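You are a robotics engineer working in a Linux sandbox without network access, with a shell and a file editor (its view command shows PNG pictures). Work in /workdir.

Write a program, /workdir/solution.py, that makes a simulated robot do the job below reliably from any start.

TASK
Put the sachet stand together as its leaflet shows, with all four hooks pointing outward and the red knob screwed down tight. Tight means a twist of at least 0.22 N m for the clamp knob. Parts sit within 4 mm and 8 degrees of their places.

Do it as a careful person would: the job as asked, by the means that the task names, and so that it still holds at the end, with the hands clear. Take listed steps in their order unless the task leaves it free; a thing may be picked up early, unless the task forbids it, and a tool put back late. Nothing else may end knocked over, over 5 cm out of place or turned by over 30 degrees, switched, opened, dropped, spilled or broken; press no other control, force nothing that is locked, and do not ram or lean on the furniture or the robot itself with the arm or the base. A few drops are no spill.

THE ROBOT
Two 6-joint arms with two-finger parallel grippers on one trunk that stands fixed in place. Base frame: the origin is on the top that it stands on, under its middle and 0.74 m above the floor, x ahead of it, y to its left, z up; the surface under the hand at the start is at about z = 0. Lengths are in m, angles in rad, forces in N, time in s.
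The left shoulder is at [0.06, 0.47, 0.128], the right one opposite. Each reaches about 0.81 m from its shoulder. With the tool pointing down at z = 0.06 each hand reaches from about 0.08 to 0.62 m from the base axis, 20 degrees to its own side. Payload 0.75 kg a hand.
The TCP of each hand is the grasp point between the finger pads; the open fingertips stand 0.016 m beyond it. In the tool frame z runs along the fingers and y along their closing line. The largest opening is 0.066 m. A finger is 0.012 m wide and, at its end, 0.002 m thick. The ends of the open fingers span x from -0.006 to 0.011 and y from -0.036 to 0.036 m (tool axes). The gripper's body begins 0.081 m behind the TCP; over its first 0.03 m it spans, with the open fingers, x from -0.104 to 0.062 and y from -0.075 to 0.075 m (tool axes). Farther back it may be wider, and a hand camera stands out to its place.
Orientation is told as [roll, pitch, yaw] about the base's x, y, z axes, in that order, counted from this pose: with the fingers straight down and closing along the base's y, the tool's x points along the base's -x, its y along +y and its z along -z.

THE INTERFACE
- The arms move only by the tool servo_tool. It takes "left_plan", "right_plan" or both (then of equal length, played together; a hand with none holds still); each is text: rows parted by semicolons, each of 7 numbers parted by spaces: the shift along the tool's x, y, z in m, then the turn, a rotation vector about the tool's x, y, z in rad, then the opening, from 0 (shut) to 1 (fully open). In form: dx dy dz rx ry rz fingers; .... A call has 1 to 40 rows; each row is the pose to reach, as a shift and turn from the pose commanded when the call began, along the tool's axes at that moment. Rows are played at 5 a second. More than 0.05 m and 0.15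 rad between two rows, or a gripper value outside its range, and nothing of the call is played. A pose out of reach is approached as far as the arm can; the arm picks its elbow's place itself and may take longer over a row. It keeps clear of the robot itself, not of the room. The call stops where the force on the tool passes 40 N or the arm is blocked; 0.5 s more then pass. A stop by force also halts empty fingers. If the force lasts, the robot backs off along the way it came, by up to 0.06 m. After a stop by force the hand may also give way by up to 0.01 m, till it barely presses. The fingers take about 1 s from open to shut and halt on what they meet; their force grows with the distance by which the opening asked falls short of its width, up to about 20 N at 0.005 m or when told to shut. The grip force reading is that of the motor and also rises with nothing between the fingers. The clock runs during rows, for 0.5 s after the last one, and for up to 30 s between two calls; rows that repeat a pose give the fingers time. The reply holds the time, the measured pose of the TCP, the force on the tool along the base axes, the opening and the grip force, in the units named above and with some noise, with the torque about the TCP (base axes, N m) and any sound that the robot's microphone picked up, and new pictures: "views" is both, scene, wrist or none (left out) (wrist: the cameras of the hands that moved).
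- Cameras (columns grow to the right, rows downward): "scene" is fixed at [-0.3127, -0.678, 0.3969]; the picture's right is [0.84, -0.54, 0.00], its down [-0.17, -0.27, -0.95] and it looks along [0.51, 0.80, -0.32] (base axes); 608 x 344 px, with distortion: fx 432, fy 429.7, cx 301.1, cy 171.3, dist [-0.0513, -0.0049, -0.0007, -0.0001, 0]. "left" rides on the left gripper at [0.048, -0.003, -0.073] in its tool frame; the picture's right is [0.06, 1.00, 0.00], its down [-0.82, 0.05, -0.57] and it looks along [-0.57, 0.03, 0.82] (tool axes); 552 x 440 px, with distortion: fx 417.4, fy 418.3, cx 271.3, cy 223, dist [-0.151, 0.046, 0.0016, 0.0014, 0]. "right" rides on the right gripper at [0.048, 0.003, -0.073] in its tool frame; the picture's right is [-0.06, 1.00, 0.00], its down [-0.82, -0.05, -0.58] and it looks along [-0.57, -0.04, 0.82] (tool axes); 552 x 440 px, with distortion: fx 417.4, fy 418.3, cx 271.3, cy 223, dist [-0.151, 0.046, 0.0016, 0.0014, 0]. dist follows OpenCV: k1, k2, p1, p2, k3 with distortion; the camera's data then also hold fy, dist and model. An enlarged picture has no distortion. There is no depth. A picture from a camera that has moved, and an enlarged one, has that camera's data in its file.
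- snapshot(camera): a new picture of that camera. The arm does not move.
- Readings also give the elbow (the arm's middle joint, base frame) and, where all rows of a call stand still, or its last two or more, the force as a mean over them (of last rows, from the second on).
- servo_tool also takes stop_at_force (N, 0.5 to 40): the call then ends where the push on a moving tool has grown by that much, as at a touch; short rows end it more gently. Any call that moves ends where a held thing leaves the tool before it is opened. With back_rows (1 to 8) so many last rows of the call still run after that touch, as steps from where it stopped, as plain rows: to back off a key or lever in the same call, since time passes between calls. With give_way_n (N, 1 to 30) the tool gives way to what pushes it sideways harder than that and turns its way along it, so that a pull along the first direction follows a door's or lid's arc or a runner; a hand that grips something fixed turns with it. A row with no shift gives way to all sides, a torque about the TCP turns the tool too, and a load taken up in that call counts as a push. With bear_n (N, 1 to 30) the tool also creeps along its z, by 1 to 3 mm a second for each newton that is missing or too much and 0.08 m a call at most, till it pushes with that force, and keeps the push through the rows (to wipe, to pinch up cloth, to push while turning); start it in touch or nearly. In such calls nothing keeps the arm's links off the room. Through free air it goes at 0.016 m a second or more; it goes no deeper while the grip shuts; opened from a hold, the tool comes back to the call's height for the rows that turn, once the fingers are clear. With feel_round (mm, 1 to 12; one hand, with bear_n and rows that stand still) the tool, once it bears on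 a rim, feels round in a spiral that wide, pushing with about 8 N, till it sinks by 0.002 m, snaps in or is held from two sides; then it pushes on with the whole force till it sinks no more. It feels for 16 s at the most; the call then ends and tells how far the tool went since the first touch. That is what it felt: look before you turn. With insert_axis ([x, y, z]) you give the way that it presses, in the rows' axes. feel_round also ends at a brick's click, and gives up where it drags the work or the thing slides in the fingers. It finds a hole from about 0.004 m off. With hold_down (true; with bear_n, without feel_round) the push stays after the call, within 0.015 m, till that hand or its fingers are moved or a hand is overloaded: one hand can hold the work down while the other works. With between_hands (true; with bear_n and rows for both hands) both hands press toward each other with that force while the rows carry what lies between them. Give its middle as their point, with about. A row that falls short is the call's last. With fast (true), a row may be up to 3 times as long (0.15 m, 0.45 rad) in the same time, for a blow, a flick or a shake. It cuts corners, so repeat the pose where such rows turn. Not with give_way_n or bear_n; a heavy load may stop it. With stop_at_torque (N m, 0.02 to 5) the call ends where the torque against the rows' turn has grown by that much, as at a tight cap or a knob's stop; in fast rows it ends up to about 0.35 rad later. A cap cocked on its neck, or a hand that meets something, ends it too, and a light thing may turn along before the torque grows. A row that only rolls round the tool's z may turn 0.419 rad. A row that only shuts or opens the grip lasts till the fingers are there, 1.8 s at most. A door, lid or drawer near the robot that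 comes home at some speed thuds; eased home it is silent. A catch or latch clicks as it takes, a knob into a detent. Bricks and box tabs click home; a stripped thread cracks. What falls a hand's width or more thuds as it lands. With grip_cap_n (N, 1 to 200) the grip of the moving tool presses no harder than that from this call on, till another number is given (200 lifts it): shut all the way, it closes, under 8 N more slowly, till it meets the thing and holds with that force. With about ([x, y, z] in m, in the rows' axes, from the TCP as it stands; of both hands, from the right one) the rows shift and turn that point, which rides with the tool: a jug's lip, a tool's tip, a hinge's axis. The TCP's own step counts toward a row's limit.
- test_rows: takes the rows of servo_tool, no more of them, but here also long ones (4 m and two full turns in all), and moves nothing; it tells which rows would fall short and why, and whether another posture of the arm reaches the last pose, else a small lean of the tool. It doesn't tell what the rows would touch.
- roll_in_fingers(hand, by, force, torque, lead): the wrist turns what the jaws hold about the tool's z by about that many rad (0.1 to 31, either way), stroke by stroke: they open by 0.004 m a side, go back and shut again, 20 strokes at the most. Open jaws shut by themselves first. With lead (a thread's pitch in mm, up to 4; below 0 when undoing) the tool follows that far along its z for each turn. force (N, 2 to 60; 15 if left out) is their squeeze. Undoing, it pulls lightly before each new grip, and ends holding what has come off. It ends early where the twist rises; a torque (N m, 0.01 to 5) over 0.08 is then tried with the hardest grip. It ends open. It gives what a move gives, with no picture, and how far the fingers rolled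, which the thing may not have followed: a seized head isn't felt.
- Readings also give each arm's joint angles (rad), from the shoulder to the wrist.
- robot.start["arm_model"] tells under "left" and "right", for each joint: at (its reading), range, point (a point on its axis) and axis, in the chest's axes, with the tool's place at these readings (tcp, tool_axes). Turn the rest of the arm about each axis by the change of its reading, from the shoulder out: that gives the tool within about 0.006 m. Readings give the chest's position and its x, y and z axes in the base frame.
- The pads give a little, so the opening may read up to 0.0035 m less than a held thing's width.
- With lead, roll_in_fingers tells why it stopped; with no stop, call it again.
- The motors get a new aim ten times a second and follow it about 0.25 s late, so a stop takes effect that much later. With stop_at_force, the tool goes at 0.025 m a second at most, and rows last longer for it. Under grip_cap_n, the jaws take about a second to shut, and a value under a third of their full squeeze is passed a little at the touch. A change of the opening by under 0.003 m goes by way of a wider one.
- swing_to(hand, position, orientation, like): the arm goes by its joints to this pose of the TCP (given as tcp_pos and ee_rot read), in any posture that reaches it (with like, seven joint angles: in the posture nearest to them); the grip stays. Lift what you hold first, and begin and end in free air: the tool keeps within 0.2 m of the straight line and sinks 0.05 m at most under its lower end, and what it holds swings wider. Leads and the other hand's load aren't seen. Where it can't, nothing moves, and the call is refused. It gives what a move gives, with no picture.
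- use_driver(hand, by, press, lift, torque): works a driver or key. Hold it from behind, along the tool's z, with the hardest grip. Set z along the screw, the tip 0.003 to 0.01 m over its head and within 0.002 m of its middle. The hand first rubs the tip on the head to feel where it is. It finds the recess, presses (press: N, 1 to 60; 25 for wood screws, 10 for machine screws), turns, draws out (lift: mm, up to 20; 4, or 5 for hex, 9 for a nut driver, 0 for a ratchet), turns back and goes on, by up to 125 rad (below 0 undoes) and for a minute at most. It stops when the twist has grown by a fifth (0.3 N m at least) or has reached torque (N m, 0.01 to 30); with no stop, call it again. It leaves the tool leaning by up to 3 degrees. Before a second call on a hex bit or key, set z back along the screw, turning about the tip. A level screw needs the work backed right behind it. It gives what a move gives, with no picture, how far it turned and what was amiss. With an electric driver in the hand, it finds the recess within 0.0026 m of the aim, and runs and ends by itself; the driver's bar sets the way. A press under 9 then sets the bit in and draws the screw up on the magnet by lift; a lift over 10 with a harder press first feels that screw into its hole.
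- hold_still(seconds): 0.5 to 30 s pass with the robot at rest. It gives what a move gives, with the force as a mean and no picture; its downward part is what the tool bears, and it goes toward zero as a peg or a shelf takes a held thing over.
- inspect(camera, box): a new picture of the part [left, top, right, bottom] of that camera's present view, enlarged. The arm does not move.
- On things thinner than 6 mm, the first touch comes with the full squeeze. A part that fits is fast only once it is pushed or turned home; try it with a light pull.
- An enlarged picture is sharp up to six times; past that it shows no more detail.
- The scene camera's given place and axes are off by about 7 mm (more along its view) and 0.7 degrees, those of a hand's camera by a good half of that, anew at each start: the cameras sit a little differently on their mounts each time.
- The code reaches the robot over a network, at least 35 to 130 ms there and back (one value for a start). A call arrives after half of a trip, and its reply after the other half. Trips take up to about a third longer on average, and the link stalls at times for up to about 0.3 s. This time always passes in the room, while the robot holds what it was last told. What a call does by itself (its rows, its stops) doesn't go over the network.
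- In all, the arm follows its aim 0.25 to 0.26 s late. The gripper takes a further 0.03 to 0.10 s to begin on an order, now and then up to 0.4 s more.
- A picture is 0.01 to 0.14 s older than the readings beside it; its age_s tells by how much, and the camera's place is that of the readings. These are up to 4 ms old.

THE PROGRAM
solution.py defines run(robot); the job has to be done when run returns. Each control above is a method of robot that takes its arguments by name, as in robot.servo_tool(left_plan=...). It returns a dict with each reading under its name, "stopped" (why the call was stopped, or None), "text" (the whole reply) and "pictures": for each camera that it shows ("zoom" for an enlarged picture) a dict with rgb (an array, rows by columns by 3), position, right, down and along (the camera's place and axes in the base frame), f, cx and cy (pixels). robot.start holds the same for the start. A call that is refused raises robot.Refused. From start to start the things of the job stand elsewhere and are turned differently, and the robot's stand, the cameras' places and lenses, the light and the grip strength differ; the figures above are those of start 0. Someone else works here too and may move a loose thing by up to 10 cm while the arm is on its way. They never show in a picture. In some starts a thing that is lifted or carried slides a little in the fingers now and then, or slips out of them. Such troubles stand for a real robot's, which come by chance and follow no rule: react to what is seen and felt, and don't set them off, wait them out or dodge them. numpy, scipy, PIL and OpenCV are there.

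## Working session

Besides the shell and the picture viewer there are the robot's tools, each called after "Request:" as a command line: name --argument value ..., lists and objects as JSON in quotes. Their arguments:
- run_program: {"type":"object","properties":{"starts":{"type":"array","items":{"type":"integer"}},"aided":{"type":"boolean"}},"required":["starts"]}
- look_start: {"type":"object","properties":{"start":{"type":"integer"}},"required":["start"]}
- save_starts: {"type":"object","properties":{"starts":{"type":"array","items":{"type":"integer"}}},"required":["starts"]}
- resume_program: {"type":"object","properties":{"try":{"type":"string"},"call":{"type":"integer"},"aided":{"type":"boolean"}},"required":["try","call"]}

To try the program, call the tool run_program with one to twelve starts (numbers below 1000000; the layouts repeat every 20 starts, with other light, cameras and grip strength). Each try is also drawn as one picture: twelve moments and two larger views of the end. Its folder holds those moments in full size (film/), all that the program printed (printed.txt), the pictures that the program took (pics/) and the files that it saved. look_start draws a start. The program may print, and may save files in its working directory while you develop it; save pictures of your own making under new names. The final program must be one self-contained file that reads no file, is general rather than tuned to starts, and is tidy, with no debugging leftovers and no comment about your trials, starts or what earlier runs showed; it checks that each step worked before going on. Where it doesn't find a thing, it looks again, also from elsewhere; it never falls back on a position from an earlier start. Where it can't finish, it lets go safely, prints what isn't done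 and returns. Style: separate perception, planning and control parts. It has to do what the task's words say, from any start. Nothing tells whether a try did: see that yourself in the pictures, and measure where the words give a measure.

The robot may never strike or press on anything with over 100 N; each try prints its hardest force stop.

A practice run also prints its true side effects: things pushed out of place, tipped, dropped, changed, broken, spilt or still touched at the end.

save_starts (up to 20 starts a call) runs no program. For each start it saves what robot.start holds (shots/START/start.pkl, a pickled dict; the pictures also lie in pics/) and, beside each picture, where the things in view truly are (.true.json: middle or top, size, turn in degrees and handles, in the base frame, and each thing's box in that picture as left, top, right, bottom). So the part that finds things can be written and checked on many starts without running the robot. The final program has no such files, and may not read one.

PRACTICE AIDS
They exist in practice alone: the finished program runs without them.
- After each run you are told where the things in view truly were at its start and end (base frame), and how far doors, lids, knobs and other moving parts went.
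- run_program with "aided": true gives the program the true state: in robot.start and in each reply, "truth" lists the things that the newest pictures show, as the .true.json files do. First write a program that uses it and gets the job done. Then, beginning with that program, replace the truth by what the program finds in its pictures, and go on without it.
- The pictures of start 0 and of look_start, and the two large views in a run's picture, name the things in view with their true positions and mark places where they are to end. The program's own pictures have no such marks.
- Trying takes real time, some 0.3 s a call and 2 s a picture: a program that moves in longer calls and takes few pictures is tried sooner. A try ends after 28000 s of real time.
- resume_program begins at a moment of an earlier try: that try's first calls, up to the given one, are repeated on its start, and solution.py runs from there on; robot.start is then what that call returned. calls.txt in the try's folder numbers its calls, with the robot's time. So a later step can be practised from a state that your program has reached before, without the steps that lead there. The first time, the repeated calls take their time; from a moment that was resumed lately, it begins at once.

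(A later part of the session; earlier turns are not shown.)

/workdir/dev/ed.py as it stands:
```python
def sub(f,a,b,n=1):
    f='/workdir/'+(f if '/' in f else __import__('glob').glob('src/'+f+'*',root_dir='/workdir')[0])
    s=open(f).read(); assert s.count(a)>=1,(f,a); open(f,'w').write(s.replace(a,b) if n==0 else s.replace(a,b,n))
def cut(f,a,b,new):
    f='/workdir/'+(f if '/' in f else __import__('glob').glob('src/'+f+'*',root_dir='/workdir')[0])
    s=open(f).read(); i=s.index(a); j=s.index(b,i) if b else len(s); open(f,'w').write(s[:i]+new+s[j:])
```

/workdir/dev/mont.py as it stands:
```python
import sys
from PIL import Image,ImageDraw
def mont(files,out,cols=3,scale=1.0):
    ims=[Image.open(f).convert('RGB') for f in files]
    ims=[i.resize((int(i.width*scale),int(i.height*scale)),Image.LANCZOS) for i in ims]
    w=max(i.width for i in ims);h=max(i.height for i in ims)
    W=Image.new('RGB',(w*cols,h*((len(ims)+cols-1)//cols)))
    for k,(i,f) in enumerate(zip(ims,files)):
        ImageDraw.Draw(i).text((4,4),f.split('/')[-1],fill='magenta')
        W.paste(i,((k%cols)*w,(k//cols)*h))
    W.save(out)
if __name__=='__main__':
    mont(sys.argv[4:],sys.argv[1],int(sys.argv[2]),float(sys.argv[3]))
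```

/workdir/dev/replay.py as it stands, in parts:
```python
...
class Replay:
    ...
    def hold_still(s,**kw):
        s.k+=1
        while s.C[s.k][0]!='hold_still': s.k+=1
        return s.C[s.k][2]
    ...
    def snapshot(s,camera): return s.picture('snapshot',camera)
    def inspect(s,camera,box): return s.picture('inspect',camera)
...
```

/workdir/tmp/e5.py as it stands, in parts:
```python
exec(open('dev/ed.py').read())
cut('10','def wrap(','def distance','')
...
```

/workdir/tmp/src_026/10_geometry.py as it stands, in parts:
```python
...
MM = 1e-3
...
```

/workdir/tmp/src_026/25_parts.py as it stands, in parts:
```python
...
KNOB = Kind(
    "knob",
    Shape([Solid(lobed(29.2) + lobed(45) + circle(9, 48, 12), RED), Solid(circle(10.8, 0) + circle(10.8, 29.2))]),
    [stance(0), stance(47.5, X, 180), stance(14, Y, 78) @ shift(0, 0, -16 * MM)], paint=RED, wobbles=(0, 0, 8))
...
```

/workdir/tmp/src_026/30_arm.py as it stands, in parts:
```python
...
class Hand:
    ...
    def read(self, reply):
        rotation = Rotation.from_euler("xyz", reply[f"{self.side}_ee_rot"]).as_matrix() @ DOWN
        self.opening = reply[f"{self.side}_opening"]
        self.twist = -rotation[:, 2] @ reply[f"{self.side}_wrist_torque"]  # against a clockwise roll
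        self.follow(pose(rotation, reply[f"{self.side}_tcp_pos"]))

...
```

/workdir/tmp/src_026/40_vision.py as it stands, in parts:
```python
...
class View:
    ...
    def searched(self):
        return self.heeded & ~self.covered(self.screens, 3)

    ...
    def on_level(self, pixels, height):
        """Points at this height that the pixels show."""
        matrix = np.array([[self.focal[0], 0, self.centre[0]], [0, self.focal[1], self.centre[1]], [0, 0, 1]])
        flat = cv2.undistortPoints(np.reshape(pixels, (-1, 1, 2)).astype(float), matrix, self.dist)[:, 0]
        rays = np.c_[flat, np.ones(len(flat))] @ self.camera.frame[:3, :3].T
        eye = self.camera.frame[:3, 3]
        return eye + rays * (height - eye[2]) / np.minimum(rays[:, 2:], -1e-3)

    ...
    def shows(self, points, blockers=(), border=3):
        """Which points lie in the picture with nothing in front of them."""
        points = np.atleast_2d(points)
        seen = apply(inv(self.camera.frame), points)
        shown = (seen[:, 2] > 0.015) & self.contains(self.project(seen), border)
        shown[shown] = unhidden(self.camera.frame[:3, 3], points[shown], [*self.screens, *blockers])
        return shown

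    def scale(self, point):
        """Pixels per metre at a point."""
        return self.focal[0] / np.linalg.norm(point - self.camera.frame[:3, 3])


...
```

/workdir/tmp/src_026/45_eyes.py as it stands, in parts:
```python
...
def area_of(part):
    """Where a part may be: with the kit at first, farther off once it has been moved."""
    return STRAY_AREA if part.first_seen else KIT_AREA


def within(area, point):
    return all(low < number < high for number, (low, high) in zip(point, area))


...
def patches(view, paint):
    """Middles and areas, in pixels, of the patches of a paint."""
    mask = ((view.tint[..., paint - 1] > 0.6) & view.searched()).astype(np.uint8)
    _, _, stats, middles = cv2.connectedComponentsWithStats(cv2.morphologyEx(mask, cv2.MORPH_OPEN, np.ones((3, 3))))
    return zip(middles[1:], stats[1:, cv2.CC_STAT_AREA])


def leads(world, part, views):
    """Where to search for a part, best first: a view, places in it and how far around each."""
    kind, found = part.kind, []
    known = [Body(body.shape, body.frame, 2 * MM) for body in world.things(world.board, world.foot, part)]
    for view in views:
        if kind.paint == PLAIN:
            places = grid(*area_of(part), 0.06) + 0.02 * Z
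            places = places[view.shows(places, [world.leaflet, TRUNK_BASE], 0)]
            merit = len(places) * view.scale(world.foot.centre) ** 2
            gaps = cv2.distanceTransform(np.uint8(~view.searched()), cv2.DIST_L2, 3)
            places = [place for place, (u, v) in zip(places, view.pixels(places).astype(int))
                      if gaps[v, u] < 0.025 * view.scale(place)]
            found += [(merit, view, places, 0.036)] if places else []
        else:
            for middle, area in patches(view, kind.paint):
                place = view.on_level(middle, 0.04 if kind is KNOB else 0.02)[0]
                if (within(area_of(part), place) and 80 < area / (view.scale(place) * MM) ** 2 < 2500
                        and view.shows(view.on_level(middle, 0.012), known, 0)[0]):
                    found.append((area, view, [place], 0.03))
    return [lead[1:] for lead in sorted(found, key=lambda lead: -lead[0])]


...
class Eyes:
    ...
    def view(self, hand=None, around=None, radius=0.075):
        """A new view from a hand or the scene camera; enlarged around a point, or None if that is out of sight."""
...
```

```bash
cd /workdir && cat > tmp/e6.py <<'EOF'
exec(open('dev/ed.py').read())
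sub('45','''    """Middles and areas, in pixels, of the patches of a paint."""
    mask = ((view.tint[..., paint - 1] > 0.6) & view.searched()).astype(np.uint8)
    _, _, stats, middles = cv2.connectedComponentsWithStats(cv2.morphologyEx(mask, cv2.MORPH_OPEN, np.ones((3, 3))))
    return zip(middles[1:], stats[1:, cv2.CC_STAT_AREA])
''','''    """Middles and areas, in pixels, of the patches where a paint shows at all, and then of those where it is strong."""
    for least in (0.28, 0.6):
        mask = ((view.tint[..., paint - 1] > least) & view.searched()).astype(np.uint8)
        _, _, stats, middles = cv2.connectedComponentsWithStats(cv2.morphologyEx(mask, cv2.MORPH_OPEN, np.ones((3, 3))))
        yield from zip(middles[1:], stats[1:, cv2.CC_STAT_AREA])
''')
sub('45','''        else:
            for middle, area in patches(view, kind.paint):
                place = view.on_level(middle, 0.04 if kind is KNOB else 0.02)[0]
                if (within(area_of(part), place) and 80 < area / (view.scale(place) * MM) ** 2 < 2500
                        and view.shows(view.on_level(middle, 0.012), known, 0)[0]):
                    found.append((area, view, [place], 0.03))
''','''        else:
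            places = []
            for middle, area in patches(view, kind.paint):
                place = view.on_level(middle, 0.04 if kind is KNOB else 0.02)[0]
                if (within(area_of(part), place) and 80 < area / (view.scale(place) * MM) ** 2 < 2500
                        and all(np.linalg.norm(place - other) > 0.012 for other in places)
                        and view.shows(view.on_level(middle, 0.012), known, 0)[0]):
                    places.append(place)
                    found.append((area, view, [place], 0.03))
''')
EOF
python3 tmp/e6.py && python3 tmp/r108.py | tail -32; grep -v -E "^[0-9]+ [0-9.]+ s [a-z_]+$" runs/027_start107/calls.txt | head; awk '{print $1,$2,$4}' runs/027_start107/calls.txt | awk '{ if (NR>1 && $2-p>9) print $0, "gap", $2-p; p=$2 }' | tr '\n' ';'; ls runs/027_start107/pics/*.png | xargs -n1 basename | grep -v zoom | sed 's/.png//' | tr '\n' ' '
```

```text
search hook 0.44 [300.  336.4   7.   45.2  97.1  98.4]
  shaken 0.34 [298.8 336.6   7.   41.1  89.  100.6]
search hook 0.19 [257.9 202.9  16.  -89.3  12.4 -13.8]
search hook 0.53 [ 198.9 -264.8   15.1   86.8   29.9   30. ]
  shaken 0.59 [ 193.7 -251.5   11.    92.5   17.    21.4]
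search hook 0.18 [305.3 420.6   7.2  77.2 -53.4 -52.1]
0.5867927761181541
search hook 0.24 [260.7 340.4   7.4 -59.3 -82.7  82.9]
3 0.4
4 0.4
search hook 0.49 [ 247.8 -545.5   15.4  -15.2   13.   103.2]
  shaken 0.53 [ 243.4 -547.1   15.5   -6.6   23.5   96.4]
5 0.5332687295026957
6 0.4
7 0.4
8 0.4
search hook 0.77 [ 195.5 -248.8   14.5   89.6   18.3   16.1]
  shaken 0.75 [ 195.7 -248.2   12.6   90.1   15.6   17.3]
9 0.7709717416895883
10 0.4
search hook 0.09 [ 310.1  332.9    6.9  -17.2  119.7 -117.1]
11 0.4
search hook 0.09 [252.1 -84.1  39.4   3.3   1.1 109. ]
12 0.4
search hook 0.73 [ 195.3 -247.9   14.5   90.1   17.9   15.7]
  shaken 0.74 [ 195.3 -247.8   14.3   94.3   18.2   15.9]
13 0.7283913250283415
search hook 0.18 [267.1 308.6  15.6   0.8  16.2   1.7]
search hook 0.09 [255.  198.2  16.2 -91.3   0.6   0.7]
search hook 0.11 [229.8 364.9   6.9 -87.2  25.2 -26.3]
search hook 0.12 [313.  410.7  15.7  12.4  11.5 -93.7]
14 0.4
42 109.2 servo_tool gap 32.6;168 258.2 servo_tool gap 9.7;221 337.4 servo_tool gap 9.8;327 505.2 servo_tool gap 26.2;397 610.0 servo_tool gap 9.9;414 641.6 servo_tool gap 15.2;425 668.7 servo_tool gap 13.2;466 747.7 servo_tool gap 10.4;515 840.1 servo_tool gap 18.3;548 895.7 servo_tool gap 10.5;642 1043.3 servo_tool gap 14.7;000_left 000_right 000_scene 006_scene 009_left 013_left 017_left 021_left 025_left 029_left 032_right 036_right 040_right 044_right 048_right 052_right 057_left 062_left 073_left 079_left 089_left 099_left 105_left 110_left 116_left 121_left 133_left 137_left 146_left 151_left 157_left 162_left 167_left 179_left 185_left 193_left 200_left 204_right 208_right 216_right 225_right 234_right 240_right 245_right 250_right 370_right 374_right 381_right 386_right 396_right 405_right 410_right 420_right 425_right 430_right 441_right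 445_right 454_right 460_right 470_right 475_right 485_right 491_right 500_right 504_right 513_left 519_left 529_left 534_left 543_left 549_left 554_left 566_left 570_left 583_right 587_right 594_right 601_right 605_left 610_left 619_left 627_left 637_left 642_left 647_left 659_right 664_right 675_right 681_right 691_right 696_right 701_left 708_left 716_left 723_left 730_left 735_left 741_left 
```

View /workdir/runs/027_start107/film.png

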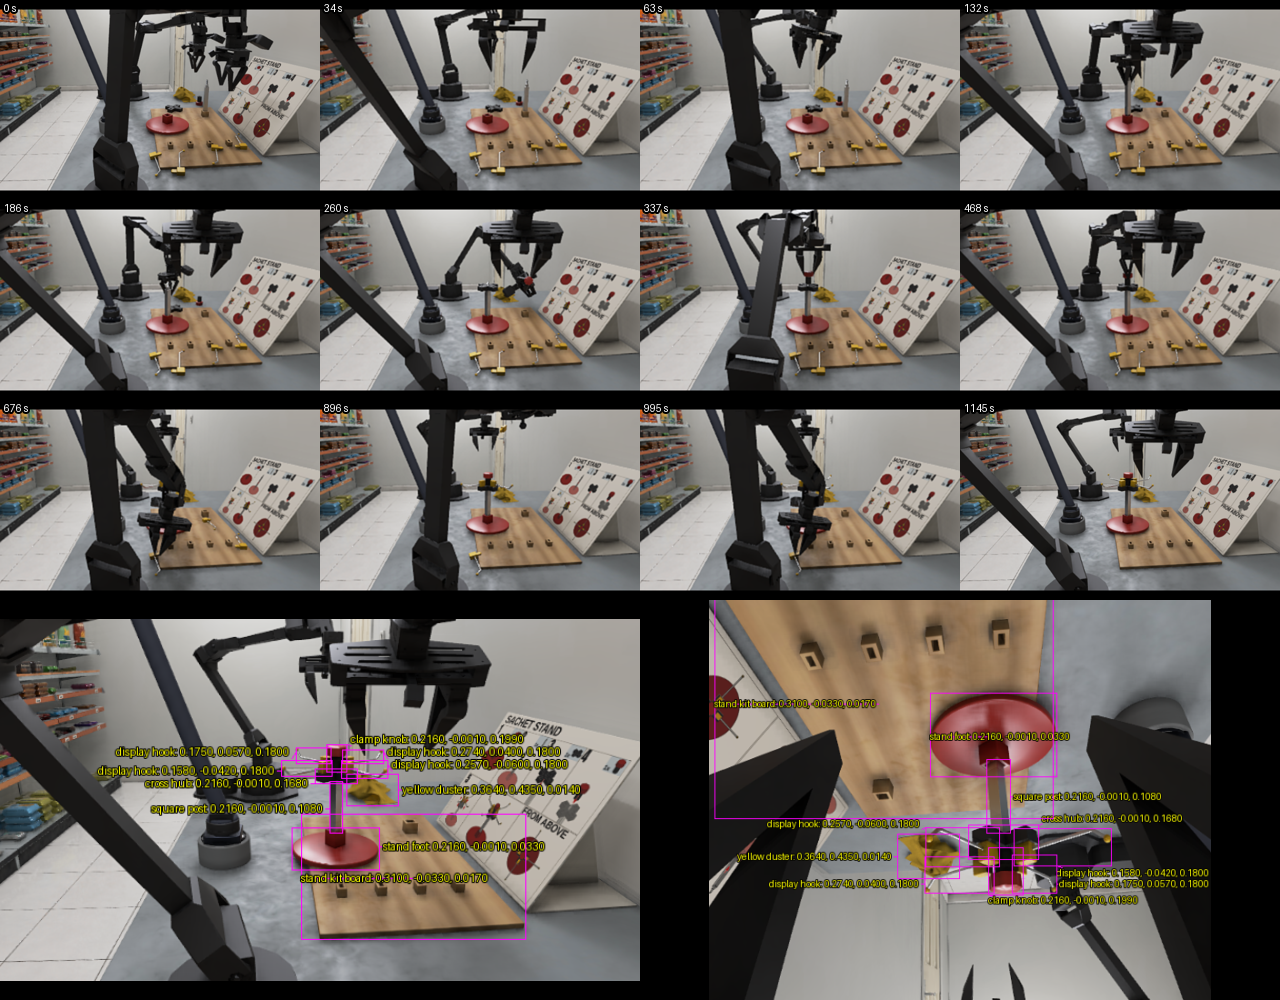

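```bash
cd /workdir && P=runs/027_start107/pics; python3 dev/mont.py tmp/a.png 6 0.55 $(for n in 441_right 445_right 454_right 460_right 470_right 475_right 485_right 491_right 500_right 504_right 513_left 519_left 529_left 534_left 543_left 549_left 554_left 566_left 570_left 583_right 587_right 594_right 601_right 605_left 610_left 619_left 627_left 637_left 642_left 647_left 659_right 664_right 675_right 681_right 691_right 696_right 701_left 708_left 716_left 723_left 730_left 735_left; do echo $P/$n.png; done); sed -n '395,560p' runs/027_start107/calls.txt | awk '{printf "%s:%s:%s ", $1,$2,substr($4,1,4)}'
```

```text
395:600.0:insp 396:600.1:insp 397:610.0:serv 398:612.0:serv 399:613.0:hold 400:613.1:snap 401:615.3:serv 402:616.7:serv 403:617.7:hold 404:617.8:snap 405:619.9:serv 406:621.1:serv 407:622.2:serv 408:623.5:serv 409:625.0:serv 410:626.1:hold 411:626.2:insp 412:626.3:insp 413:626.4:snap 414:641.6:serv 415:642.7:hold 416:642.8:insp 417:642.9:insp 418:643.0:snap 419:645.6:serv 420:647.4:serv 421:648.5:serv 422:651.5:serv 423:653.1:serv 424:655.5:serv 425:668.7:serv 426:670.8:serv 427:671.8:hold 428:671.9:snap 429:673.6:serv 430:675.0:serv 431:676.1:hold 432:676.2:snap 433:678.1:serv 434:679.1:serv 435:679.9:serv 436:681.0:serv 437:682.3:swin 438:684.3:serv 439:689.8:serv 440:691.8:serv 441:692.9:hold 442:693.0:snap 443:694.7:serv 444:696.1:serv 445:697.7:serv 446:699.3:serv 447:700.4:hold 448:700.4:snap 449:702.6:serv 450:704.0:serv 451:705.3:swin 452:707.3:serv 453:715.6:serv 454:717.6:serv 455:718.7:hold 456:718.8:snap 457:720.5:serv 458:721.9:serv 459:723.0:hold 460:723.1:snap 461:725.4:serv 462:726.2:swin 463:728.2:serv 464:735.3:serv 465:737.3:serv 466:747.7:serv 467:748.7:serv 468:749.8:hold 469:749.8:snap 470:751.8:serv 471:753.2:serv 472:755.4:serv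 473:756.4:hold 474:756.5:snap 475:759.3:serv 476:760.3:serv 477:762.2:serv 478:764.0:serv 479:765.4:serv 480:767.4:serv 481:768.5:hold 482:768.6:insp 483:768.7:insp 484:768.8:snap 485:776.8:serv 486:777.9:hold 487:778.0:insp 488:778.1:insp 489:778.1:snap 490:785.0:serv 491:786.6:serv 492:787.6:serv 493:788.6:serv 494:790.4:serv 495:791.4:hold 496:791.5:insp 497:791.6:insp 498:791.7:snap 499:798.9:serv 500:800.0:hold 501:800.2:insp 502:800.3:insp 503:800.4:snap 504:809.3:serv 505:810.4:hold 506:810.7:insp 507:810.8:insp 508:810.9:snap 509:818.4:serv 510:820.4:serv 511:821.5:hold 512:821.6:insp 513:821.7:insp 514:821.8:insp 515:840.1:serv 516:843.5:serv 517:845.1:serv 518:846.2:hold 519:846.3:snap 520:848.0:serv 521:849.5:serv 522:850.6:hold 523:850.6:snap 524:852.2:serv 525:853.4:serv 526:854.6:serv 527:857.0:serv 528:858.2:serv 529:859.3:serv 530:861.1:serv 531:867.5:serv 532:869.1:serv 533:872.3:serv 534:873.3:serv 535:874.4:hold 536:874.4:snap 537:876.2:serv 538:877.7:serv 539:878.8:hold 540:878.9:snap 541:880.7:serv 542:881.9:serv 543:883.9:serv 544:885.0:hold 545:885.1:insp 546:885.2:insp 547:885.2:snap 548:895.7:serv 549:898.6:serv 550:899.7:hold 551:899.8:insp 552:899.9:insp 553:900.0:snap 554:904.8:serv 555:905.8:serv 556:906.9:hold 557:907.0:snap 558:908.7:serv 559:910.1:serv 560:911.3:serv 
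```

View /workdir/tmp/a.png

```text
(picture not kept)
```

```bash
cd /workdir && cat src/70_control*
```

```text
# ======================================================================================
# Control: driving the arms
# ======================================================================================

# A joint's reading less its aim, for falling and for rising angles: by friction, and per m that the tool juts out.
FRICTION_LAGS = np.array([[3, 2.6, 10.5, 2.5, 4, 3], [-3, -8.5, -2.6, -1, -3.4, -4]]) * 1e-3
WEIGHT_LAGS = np.array([[0, 83, 10, 43, 14, 0], [0, 26, 5, 58, 18, 0]]) * 1e-3
LAG_DOUBT = np.array([6, 12, 12, 8, 8, 8]) * 1e-3
ROW_SHIFT, ROW_TURN, ROW_ROLL = 0.042, 0.135, 0.4
ROWS_PER_CALL = 40


class Arm:
    """Drives one hand. Friction makes each joint trail its aim, so the aims lead by lags learnt on the way."""

    def __init__(self, robot, hand, hands):
        self.robot, self.hand, self.hands = robot, hand, hands
        self.aim = None  # commanded joint angles, while they are known
        self.opening = FULL_OPENING
        self.learnt = np.zeros((2, 6))
        self.way_out = None  # while the hand is close to things, the pose to which it has to go straight back

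    def call(self, control, **arguments):
        try:
            reply = getattr(self.robot, control)(**arguments)
        except self.robot.Refused as refusal:
            self.aim = None
            raise Setback(f"the {self.hand.side} arm refused a move: {refusal}") from refusal
        for hand in self.hands:
            hand.read(reply)
        return reply

    def lags(self, q, rising):
        levers = -self.hand.jacobian(q, self.hand.tool_at(q)[:3, 3])[2]
        return (FRICTION_LAGS + WEIGHT_LAGS * levers + self.learnt)[rising, range(6)]

    def learn_lags(self, rising, joints):
        learnt = self.learnt[rising, range(6)]
        seen = np.clip(learnt + self.hand.q - self.aim - self.lags(self.hand.q, rising), -LAG_DOUBT, LAG_DOUBT)
        self.learnt[rising, range(6)] += 0.7 * joints * (seen - learnt)

    def take_aim(self):
        """Rows count from the commanded pose, so command a known one where the arm stands."""
        aim = self.hand.q - (self.lags(self.hand.q, 0) + self.lags(self.hand.q, 1)) / 2
        tool = self.hand.nominal_tool(aim)
        self.call("swing_to", hand=self.hand.side, position=tool[:3, 3].tolist(), like=np.insert(aim, 2, 0).tolist(),
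                  orientation=Rotation.from_matrix(tool[:3, :3] @ DOWN).as_euler("xyz").tolist())
        self.aim = aim

    def present_aim(self):
        if self.aim is None:
            self.take_aim()
        return self.aim

    def play(self, aims, **options):
        for first in range(0, len(aims), ROWS_PER_CALL):
            batch = aims[first:first + ROWS_PER_CALL]
            back = inv(self.hand.nominal_tool(self.present_aim()))
            rows = [(*twist_of(back @ self.hand.nominal_tool(aim)), self.opening / FULL_OPENING) for aim in batch]
            plan = "; ".join(" ".join(f"{number:.6f}" for number in row) for row in rows)
            reply = self.call("servo_tool", **{f"{self.hand.side}_plan": plan}, views="none", **options)
            self.aim = batch[-1]
            if reply["stopped"] or "reach" in reply["text"] or np.abs(self.hand.q - self.aim).max() > 0.25:
                log(reply["text"])  #D
                self.aim = None
                raise Setback(f"the {self.hand.side} arm stopped: {reply['stopped'] or 'it fell short'}")

    def paced(self, corners, speed):
        """Aims for the rows along a line through joint angles, easing in and out."""
        line = np.vstack([np.linspace(a, b, 12) for a, b in zip(corners, corners[1:])])
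        tools = [self.hand.nominal_tool(q) for q in line]
        moves = np.array([twist_of(inv(a) @ b) for a, b in zip(tools, tools[1:])])
        rows = (np.linalg.norm(moves.reshape(-1, 2, 3), axis=2) / (ROW_SHIFT, ROW_TURN)).max(1)
        gone = np.r_[0, np.cumsum(rows / speed + 1e-9)]
        for count in itertools.count(1):
            pace = np.minimum(np.minimum(np.arange(1, count + 1) * 0.45, np.arange(count, 0, -1) * 0.35), 1)
            if pace.sum() >= gone[-1]:
                times = np.cumsum(pace) * gone[-1] / pace.sum()
                return list(np.transpose([np.interp(times, gone, angles) for angles in line.T]))

    def travel(self, postures, speed=1.0, free=True):
        """Go through postures; free says that nothing is touched on the way."""
        corners, last = [self.present_aim()], self.hand.q
        lag = last - self.aim
        self.learnt *= np.exp(-np.abs(postures[-1] - last)[:5].max())
        for q in postures:
            rising, moving = (q > last).astype(int), np.abs(q - last) > 0.002
            lag = np.where(moving, self.lags(q, rising), lag)
            corners.append(q - lag)
            last = q
        self.play(self.paced(corners, speed))
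        if free:
            self.learn_lags(rising, moving)

    def glide(self, tool, speed=0.5, free=True):
        """Take the tool to a pose along a straight line."""
        count = int(distance(self.hand.tool, tool) / 0.025) + 1
        postures = self.hand.joints([blend(self.hand.tool, tool, (k + 1) / count) for k in range(count)])
        if (np.minimum(postures - LOWEST, HIGHEST - postures) < -0.1).any():
            raise Setback(f"the {self.hand.side} arm cannot reach that far")
        self.travel(postures, speed, free)

    def leave(self):
        tool, self.way_out = self.way_out, None
        if tool is not None:
            self.glide(tool, 0.3)

    def roll(self, angle):
        """Turn the last joint alone."""
        end = self.present_aim() + np.eye(6)[5] * self.hand.signs[5] * angle
        self.play(np.linspace(self.aim, end, int(abs(angle) / ROW_ROLL) + 2)[1:])

    def error(self, tool, point):
        """What is missing to a pose, in the base's axes: the shift of a point on the tool, and the turn."""
        return np.r_[apply(tool, point) - apply(self.hand.tool, point), twist_of(tool @ inv(self.hand.tool))[3:]]

    def nudge(self, tool, point):
        """One small step towards a pose, by as few joints as may be and minding the point more than the turn."""
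        weights = np.array([1, 1, 0.6, 0.06, 0.06, 0.06])
        slopes = self.hand.jacobian(self.hand.q, apply(self.hand.tool, point)) * weights[:, None]
        damping = np.diag([0.03, 0.04, 0.04, 0.03, 0.02, 0.01]) ** 2
        step = np.linalg.solve(slopes.T @ slopes + damping, slopes.T @ (self.error(tool, point) * weights))
        rising, moving = (step > 0).astype(int), np.abs(step) * np.linalg.norm(slopes, axis=0) > 0.12 * MM
        aim = np.where(moving, self.hand.q + step - self.lags(self.hand.q, rising), self.present_aim())
        self.play(self.paced([self.aim, np.maximum(aim, LOWEST - 0.05)], 0.15))
        self.learn_lags(rising, moving)

    def settle(self, tool, point=FINGERTIP, within=(0.7, 1.2), tries=4):
        """Bring the tool to a nearby pose, to within so many mm sideways and in height."""
        tool = self.hand.eased(tool, point)
        for _ in range(tries):
            error = self.error(tool, point)
            if np.linalg.norm(error[:3]) > 0.03 or np.linalg.norm(error[3:]) > 30 * DEG:
                raise Setback(f"the {self.hand.side} hand is far from where it should be")
            if (np.hypot(*error[:2]) < within[0] * MM and abs(error[2]) < within[1] * MM
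                    and np.linalg.norm(error[3:]) < 0.8 * DEG):
                break
            self.nudge(tool, point)
        log("   settled", self.hand.side, (self.error(tool, point) * 1e3).round(1))  #D

    def set_fingers(self, opening):
        self.opening = float(np.clip(opening, 0, FULL_OPENING))
        self.play([self.present_aim()] * 2)
```

```bash
cd /workdir && cat > solution.py <<'EOF'
def run(robot):
    print(robot.start["text"])
    print([t for t in (robot.start.get("truth") or []) if "hook" in str(t)][:4])
    robot.snapshot(camera="right")
    robot.inspect(camera="scene", box=[220, 240, 400, 342])
    print(robot.hold_still(seconds=0.5)["text"])
EOF
```

```text
(no output)
```

Request:
resume_program --try "027_start107" --call 436 --aided true

```text
start 107: the program ran to its end; ended at 681 s after 3 calls; force stops 1, the hardest at 44 N; side effects: hs board is still touched; picture: runs/029_start107/film.png
truly, at the start (base frame, m): stand foot middle [0.215, -0.003, 0.033], turned -54.0 degrees; square post middle [0.394, 0.095, 0.092], turned -90.0 degrees; cross hub middle [0.269, 0.186, 0.017], turned 52.0 degrees; display hook middle [0.214, -0.265, 0.014], turned 82.0 degrees; display hook middle [0.435, -0.159, 0.016], turned 82.0 degrees; display hook middle [0.339, -0.244, 0.016], turned -104.0 degrees; display hook middle [0.159, -0.262, 0.01], turned -82.0 degrees; clamp knob middle [0.417, 0.279, 0.024], turned -97.0 degrees; stand kit board middle [0.309, -0.035, 0.017], turned -90.0 degrees; stand leaflet middle [0.579, -0.035, 0.133], turned -90.0 degrees; yellow duster middle [0.364, 0.435, 0.014]
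truly, at the end (base frame, m): stand foot middle [0.215, -0.003, 0.033], turned -54.0 degrees; square post middle [0.215, -0.003, 0.108], turned -54.0 degrees; cross hub middle [0.215, -0.003, 0.168], turned 35.0 degrees; display hook middle [0.393, -0.009, 0.016], turned -78.0 degrees; display hook middle [0.435, -0.159, 0.016], turned 82.0 degrees; display hook middle [0.156, -0.044, 0.18], turned -146.0 degrees; display hook middle [0.158, -0.262, 0.01], turned -82.0 degrees; clamp knob middle [0.215, -0.003, 0.199], turned 51.0 degrees; stand kit board middle [0.309, -0.035, 0.017], turned -90.0 degrees; yellow duster middle [0.364, 0.435, 0.014]
time_s: 680.1
left_tcp_pos: [0.2389, 0.3335, 0.2961]
left_ee_rot: [0.002, -0.506, -1.491]
left_force: [0.2, -0.5, -0.1]
left_wrist_torque: [0.01, -0.02, 0.03]
left_opening: 0.066
left_finger_force: 0.0
left_joint angles: [0.23, -0.593, 0.0, 1.96, 0.478, 1.6, -1.203]
left_elbow: [-0.0558, 0.4968, 0.4097]
right_tcp_pos: [0.1579, -0.2437, 0.0269]
right_ee_rot: [0.235, 0.023, 1.705]
right_force: [-0.1, -0.8, 7.9]
right_wrist_torque: [0.22, -0.2, -0.01]
right_opening: 0.0136
right_finger_force: 0.0
right_joint angles: [1.026, 0.0, 0.0, 2.332, 0.202, 0.986, -0.803]
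right_elbow: [0.089, -0.4177, 0.4264]
right joints allow a turn about the tool's z of: [3.84, -2.269]
chest position: [-0.0001, -0.0001, 0.1279]
chest axes: [[1.0, 0.0, 0.0001], [0.0, 1.0, -0.0001], [-0.0001, 0.0001, 1.0]]
stops so far: 1, the hardest at 44 N
stopped in row 1 (right hand): the force on the tool passed its limit at 44 N (the readings are from after the stop); the commanded pose is now the measured one
[{'name': 'display hook', 'centre': [0.393, -0.009, 0.016], 'size': [0.103, 0.014, 0.037], 'yaw': -78.0, 'tilt': 90, 'foot_top_z': [0.009, 0.023]}, {'name': 'display hook', 'centre': [0.435, -0.159, 0.016], 'size': [0.103, 0.014, 0.037], 'yaw': 82.0, 'tilt': 90, 'foot_top_z': [0.009, 0.023]}, {'name': 'display hook', 'centre': [0.156, -0.044, 0.18], 'size': [0.103, 0.014, 0.037], 'yaw': -146.0, 'tilt': 0, 'foot_top_z': [0.161, 0.198]}, {'name': 'display hook', 'centre': [0.158, -0.262, 0.01], 'size': [0.103, 0.014, 0.037], 'yaw': -82.0, 'tilt': 101, 'foot_top_z': [0.0, 0.021]}]
time_s: 681.4
left_tcp_pos: [0.2389, 0.3335, 0.2961]
left_ee_rot: [0.002, -0.506, -1.491]
left_force: [1.2, 0.6, 0.0]
left_mean force: [0.26, 0.13, 0.31]
left_wrist_torque: [-0.02, -0.02, 0.03]
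left_opening: 0.066
left_finger_force: 0.0
left_joint angles: [0.23, -0.593, 0.0, 1.96, 0.478, 1.6, -1.203]
left_elbow: [-0.0558, 0.4968, 0.4097]
right_tcp_pos: [0.1579, -0.2437, 0.027]
right_ee_rot: [0.234, 0.023, 1.705]
right_force: [-0.9, 0.1, 3.6]
right_mean force: [-0.67, -1.05, 4.81]
right_wrist_torque: [0.19, -0.12, -0.05]
right_opening: 0.0137
right_finger_force: 0.0
right_joint angles: [1.028, 0.0, 0.0, 2.332, 0.201, 0.986, -0.801]
right_elbow: [0.089, -0.4177, 0.4264]
chest position: [-0.0001, -0.0001, 0.1279]
chest axes: [[1.0, 0.0, 0.0], [0.0, 1.0, -0.0001], [0.0, 0.0001, 1.0]]
stops so far: 1, the hardest at 44 N
```

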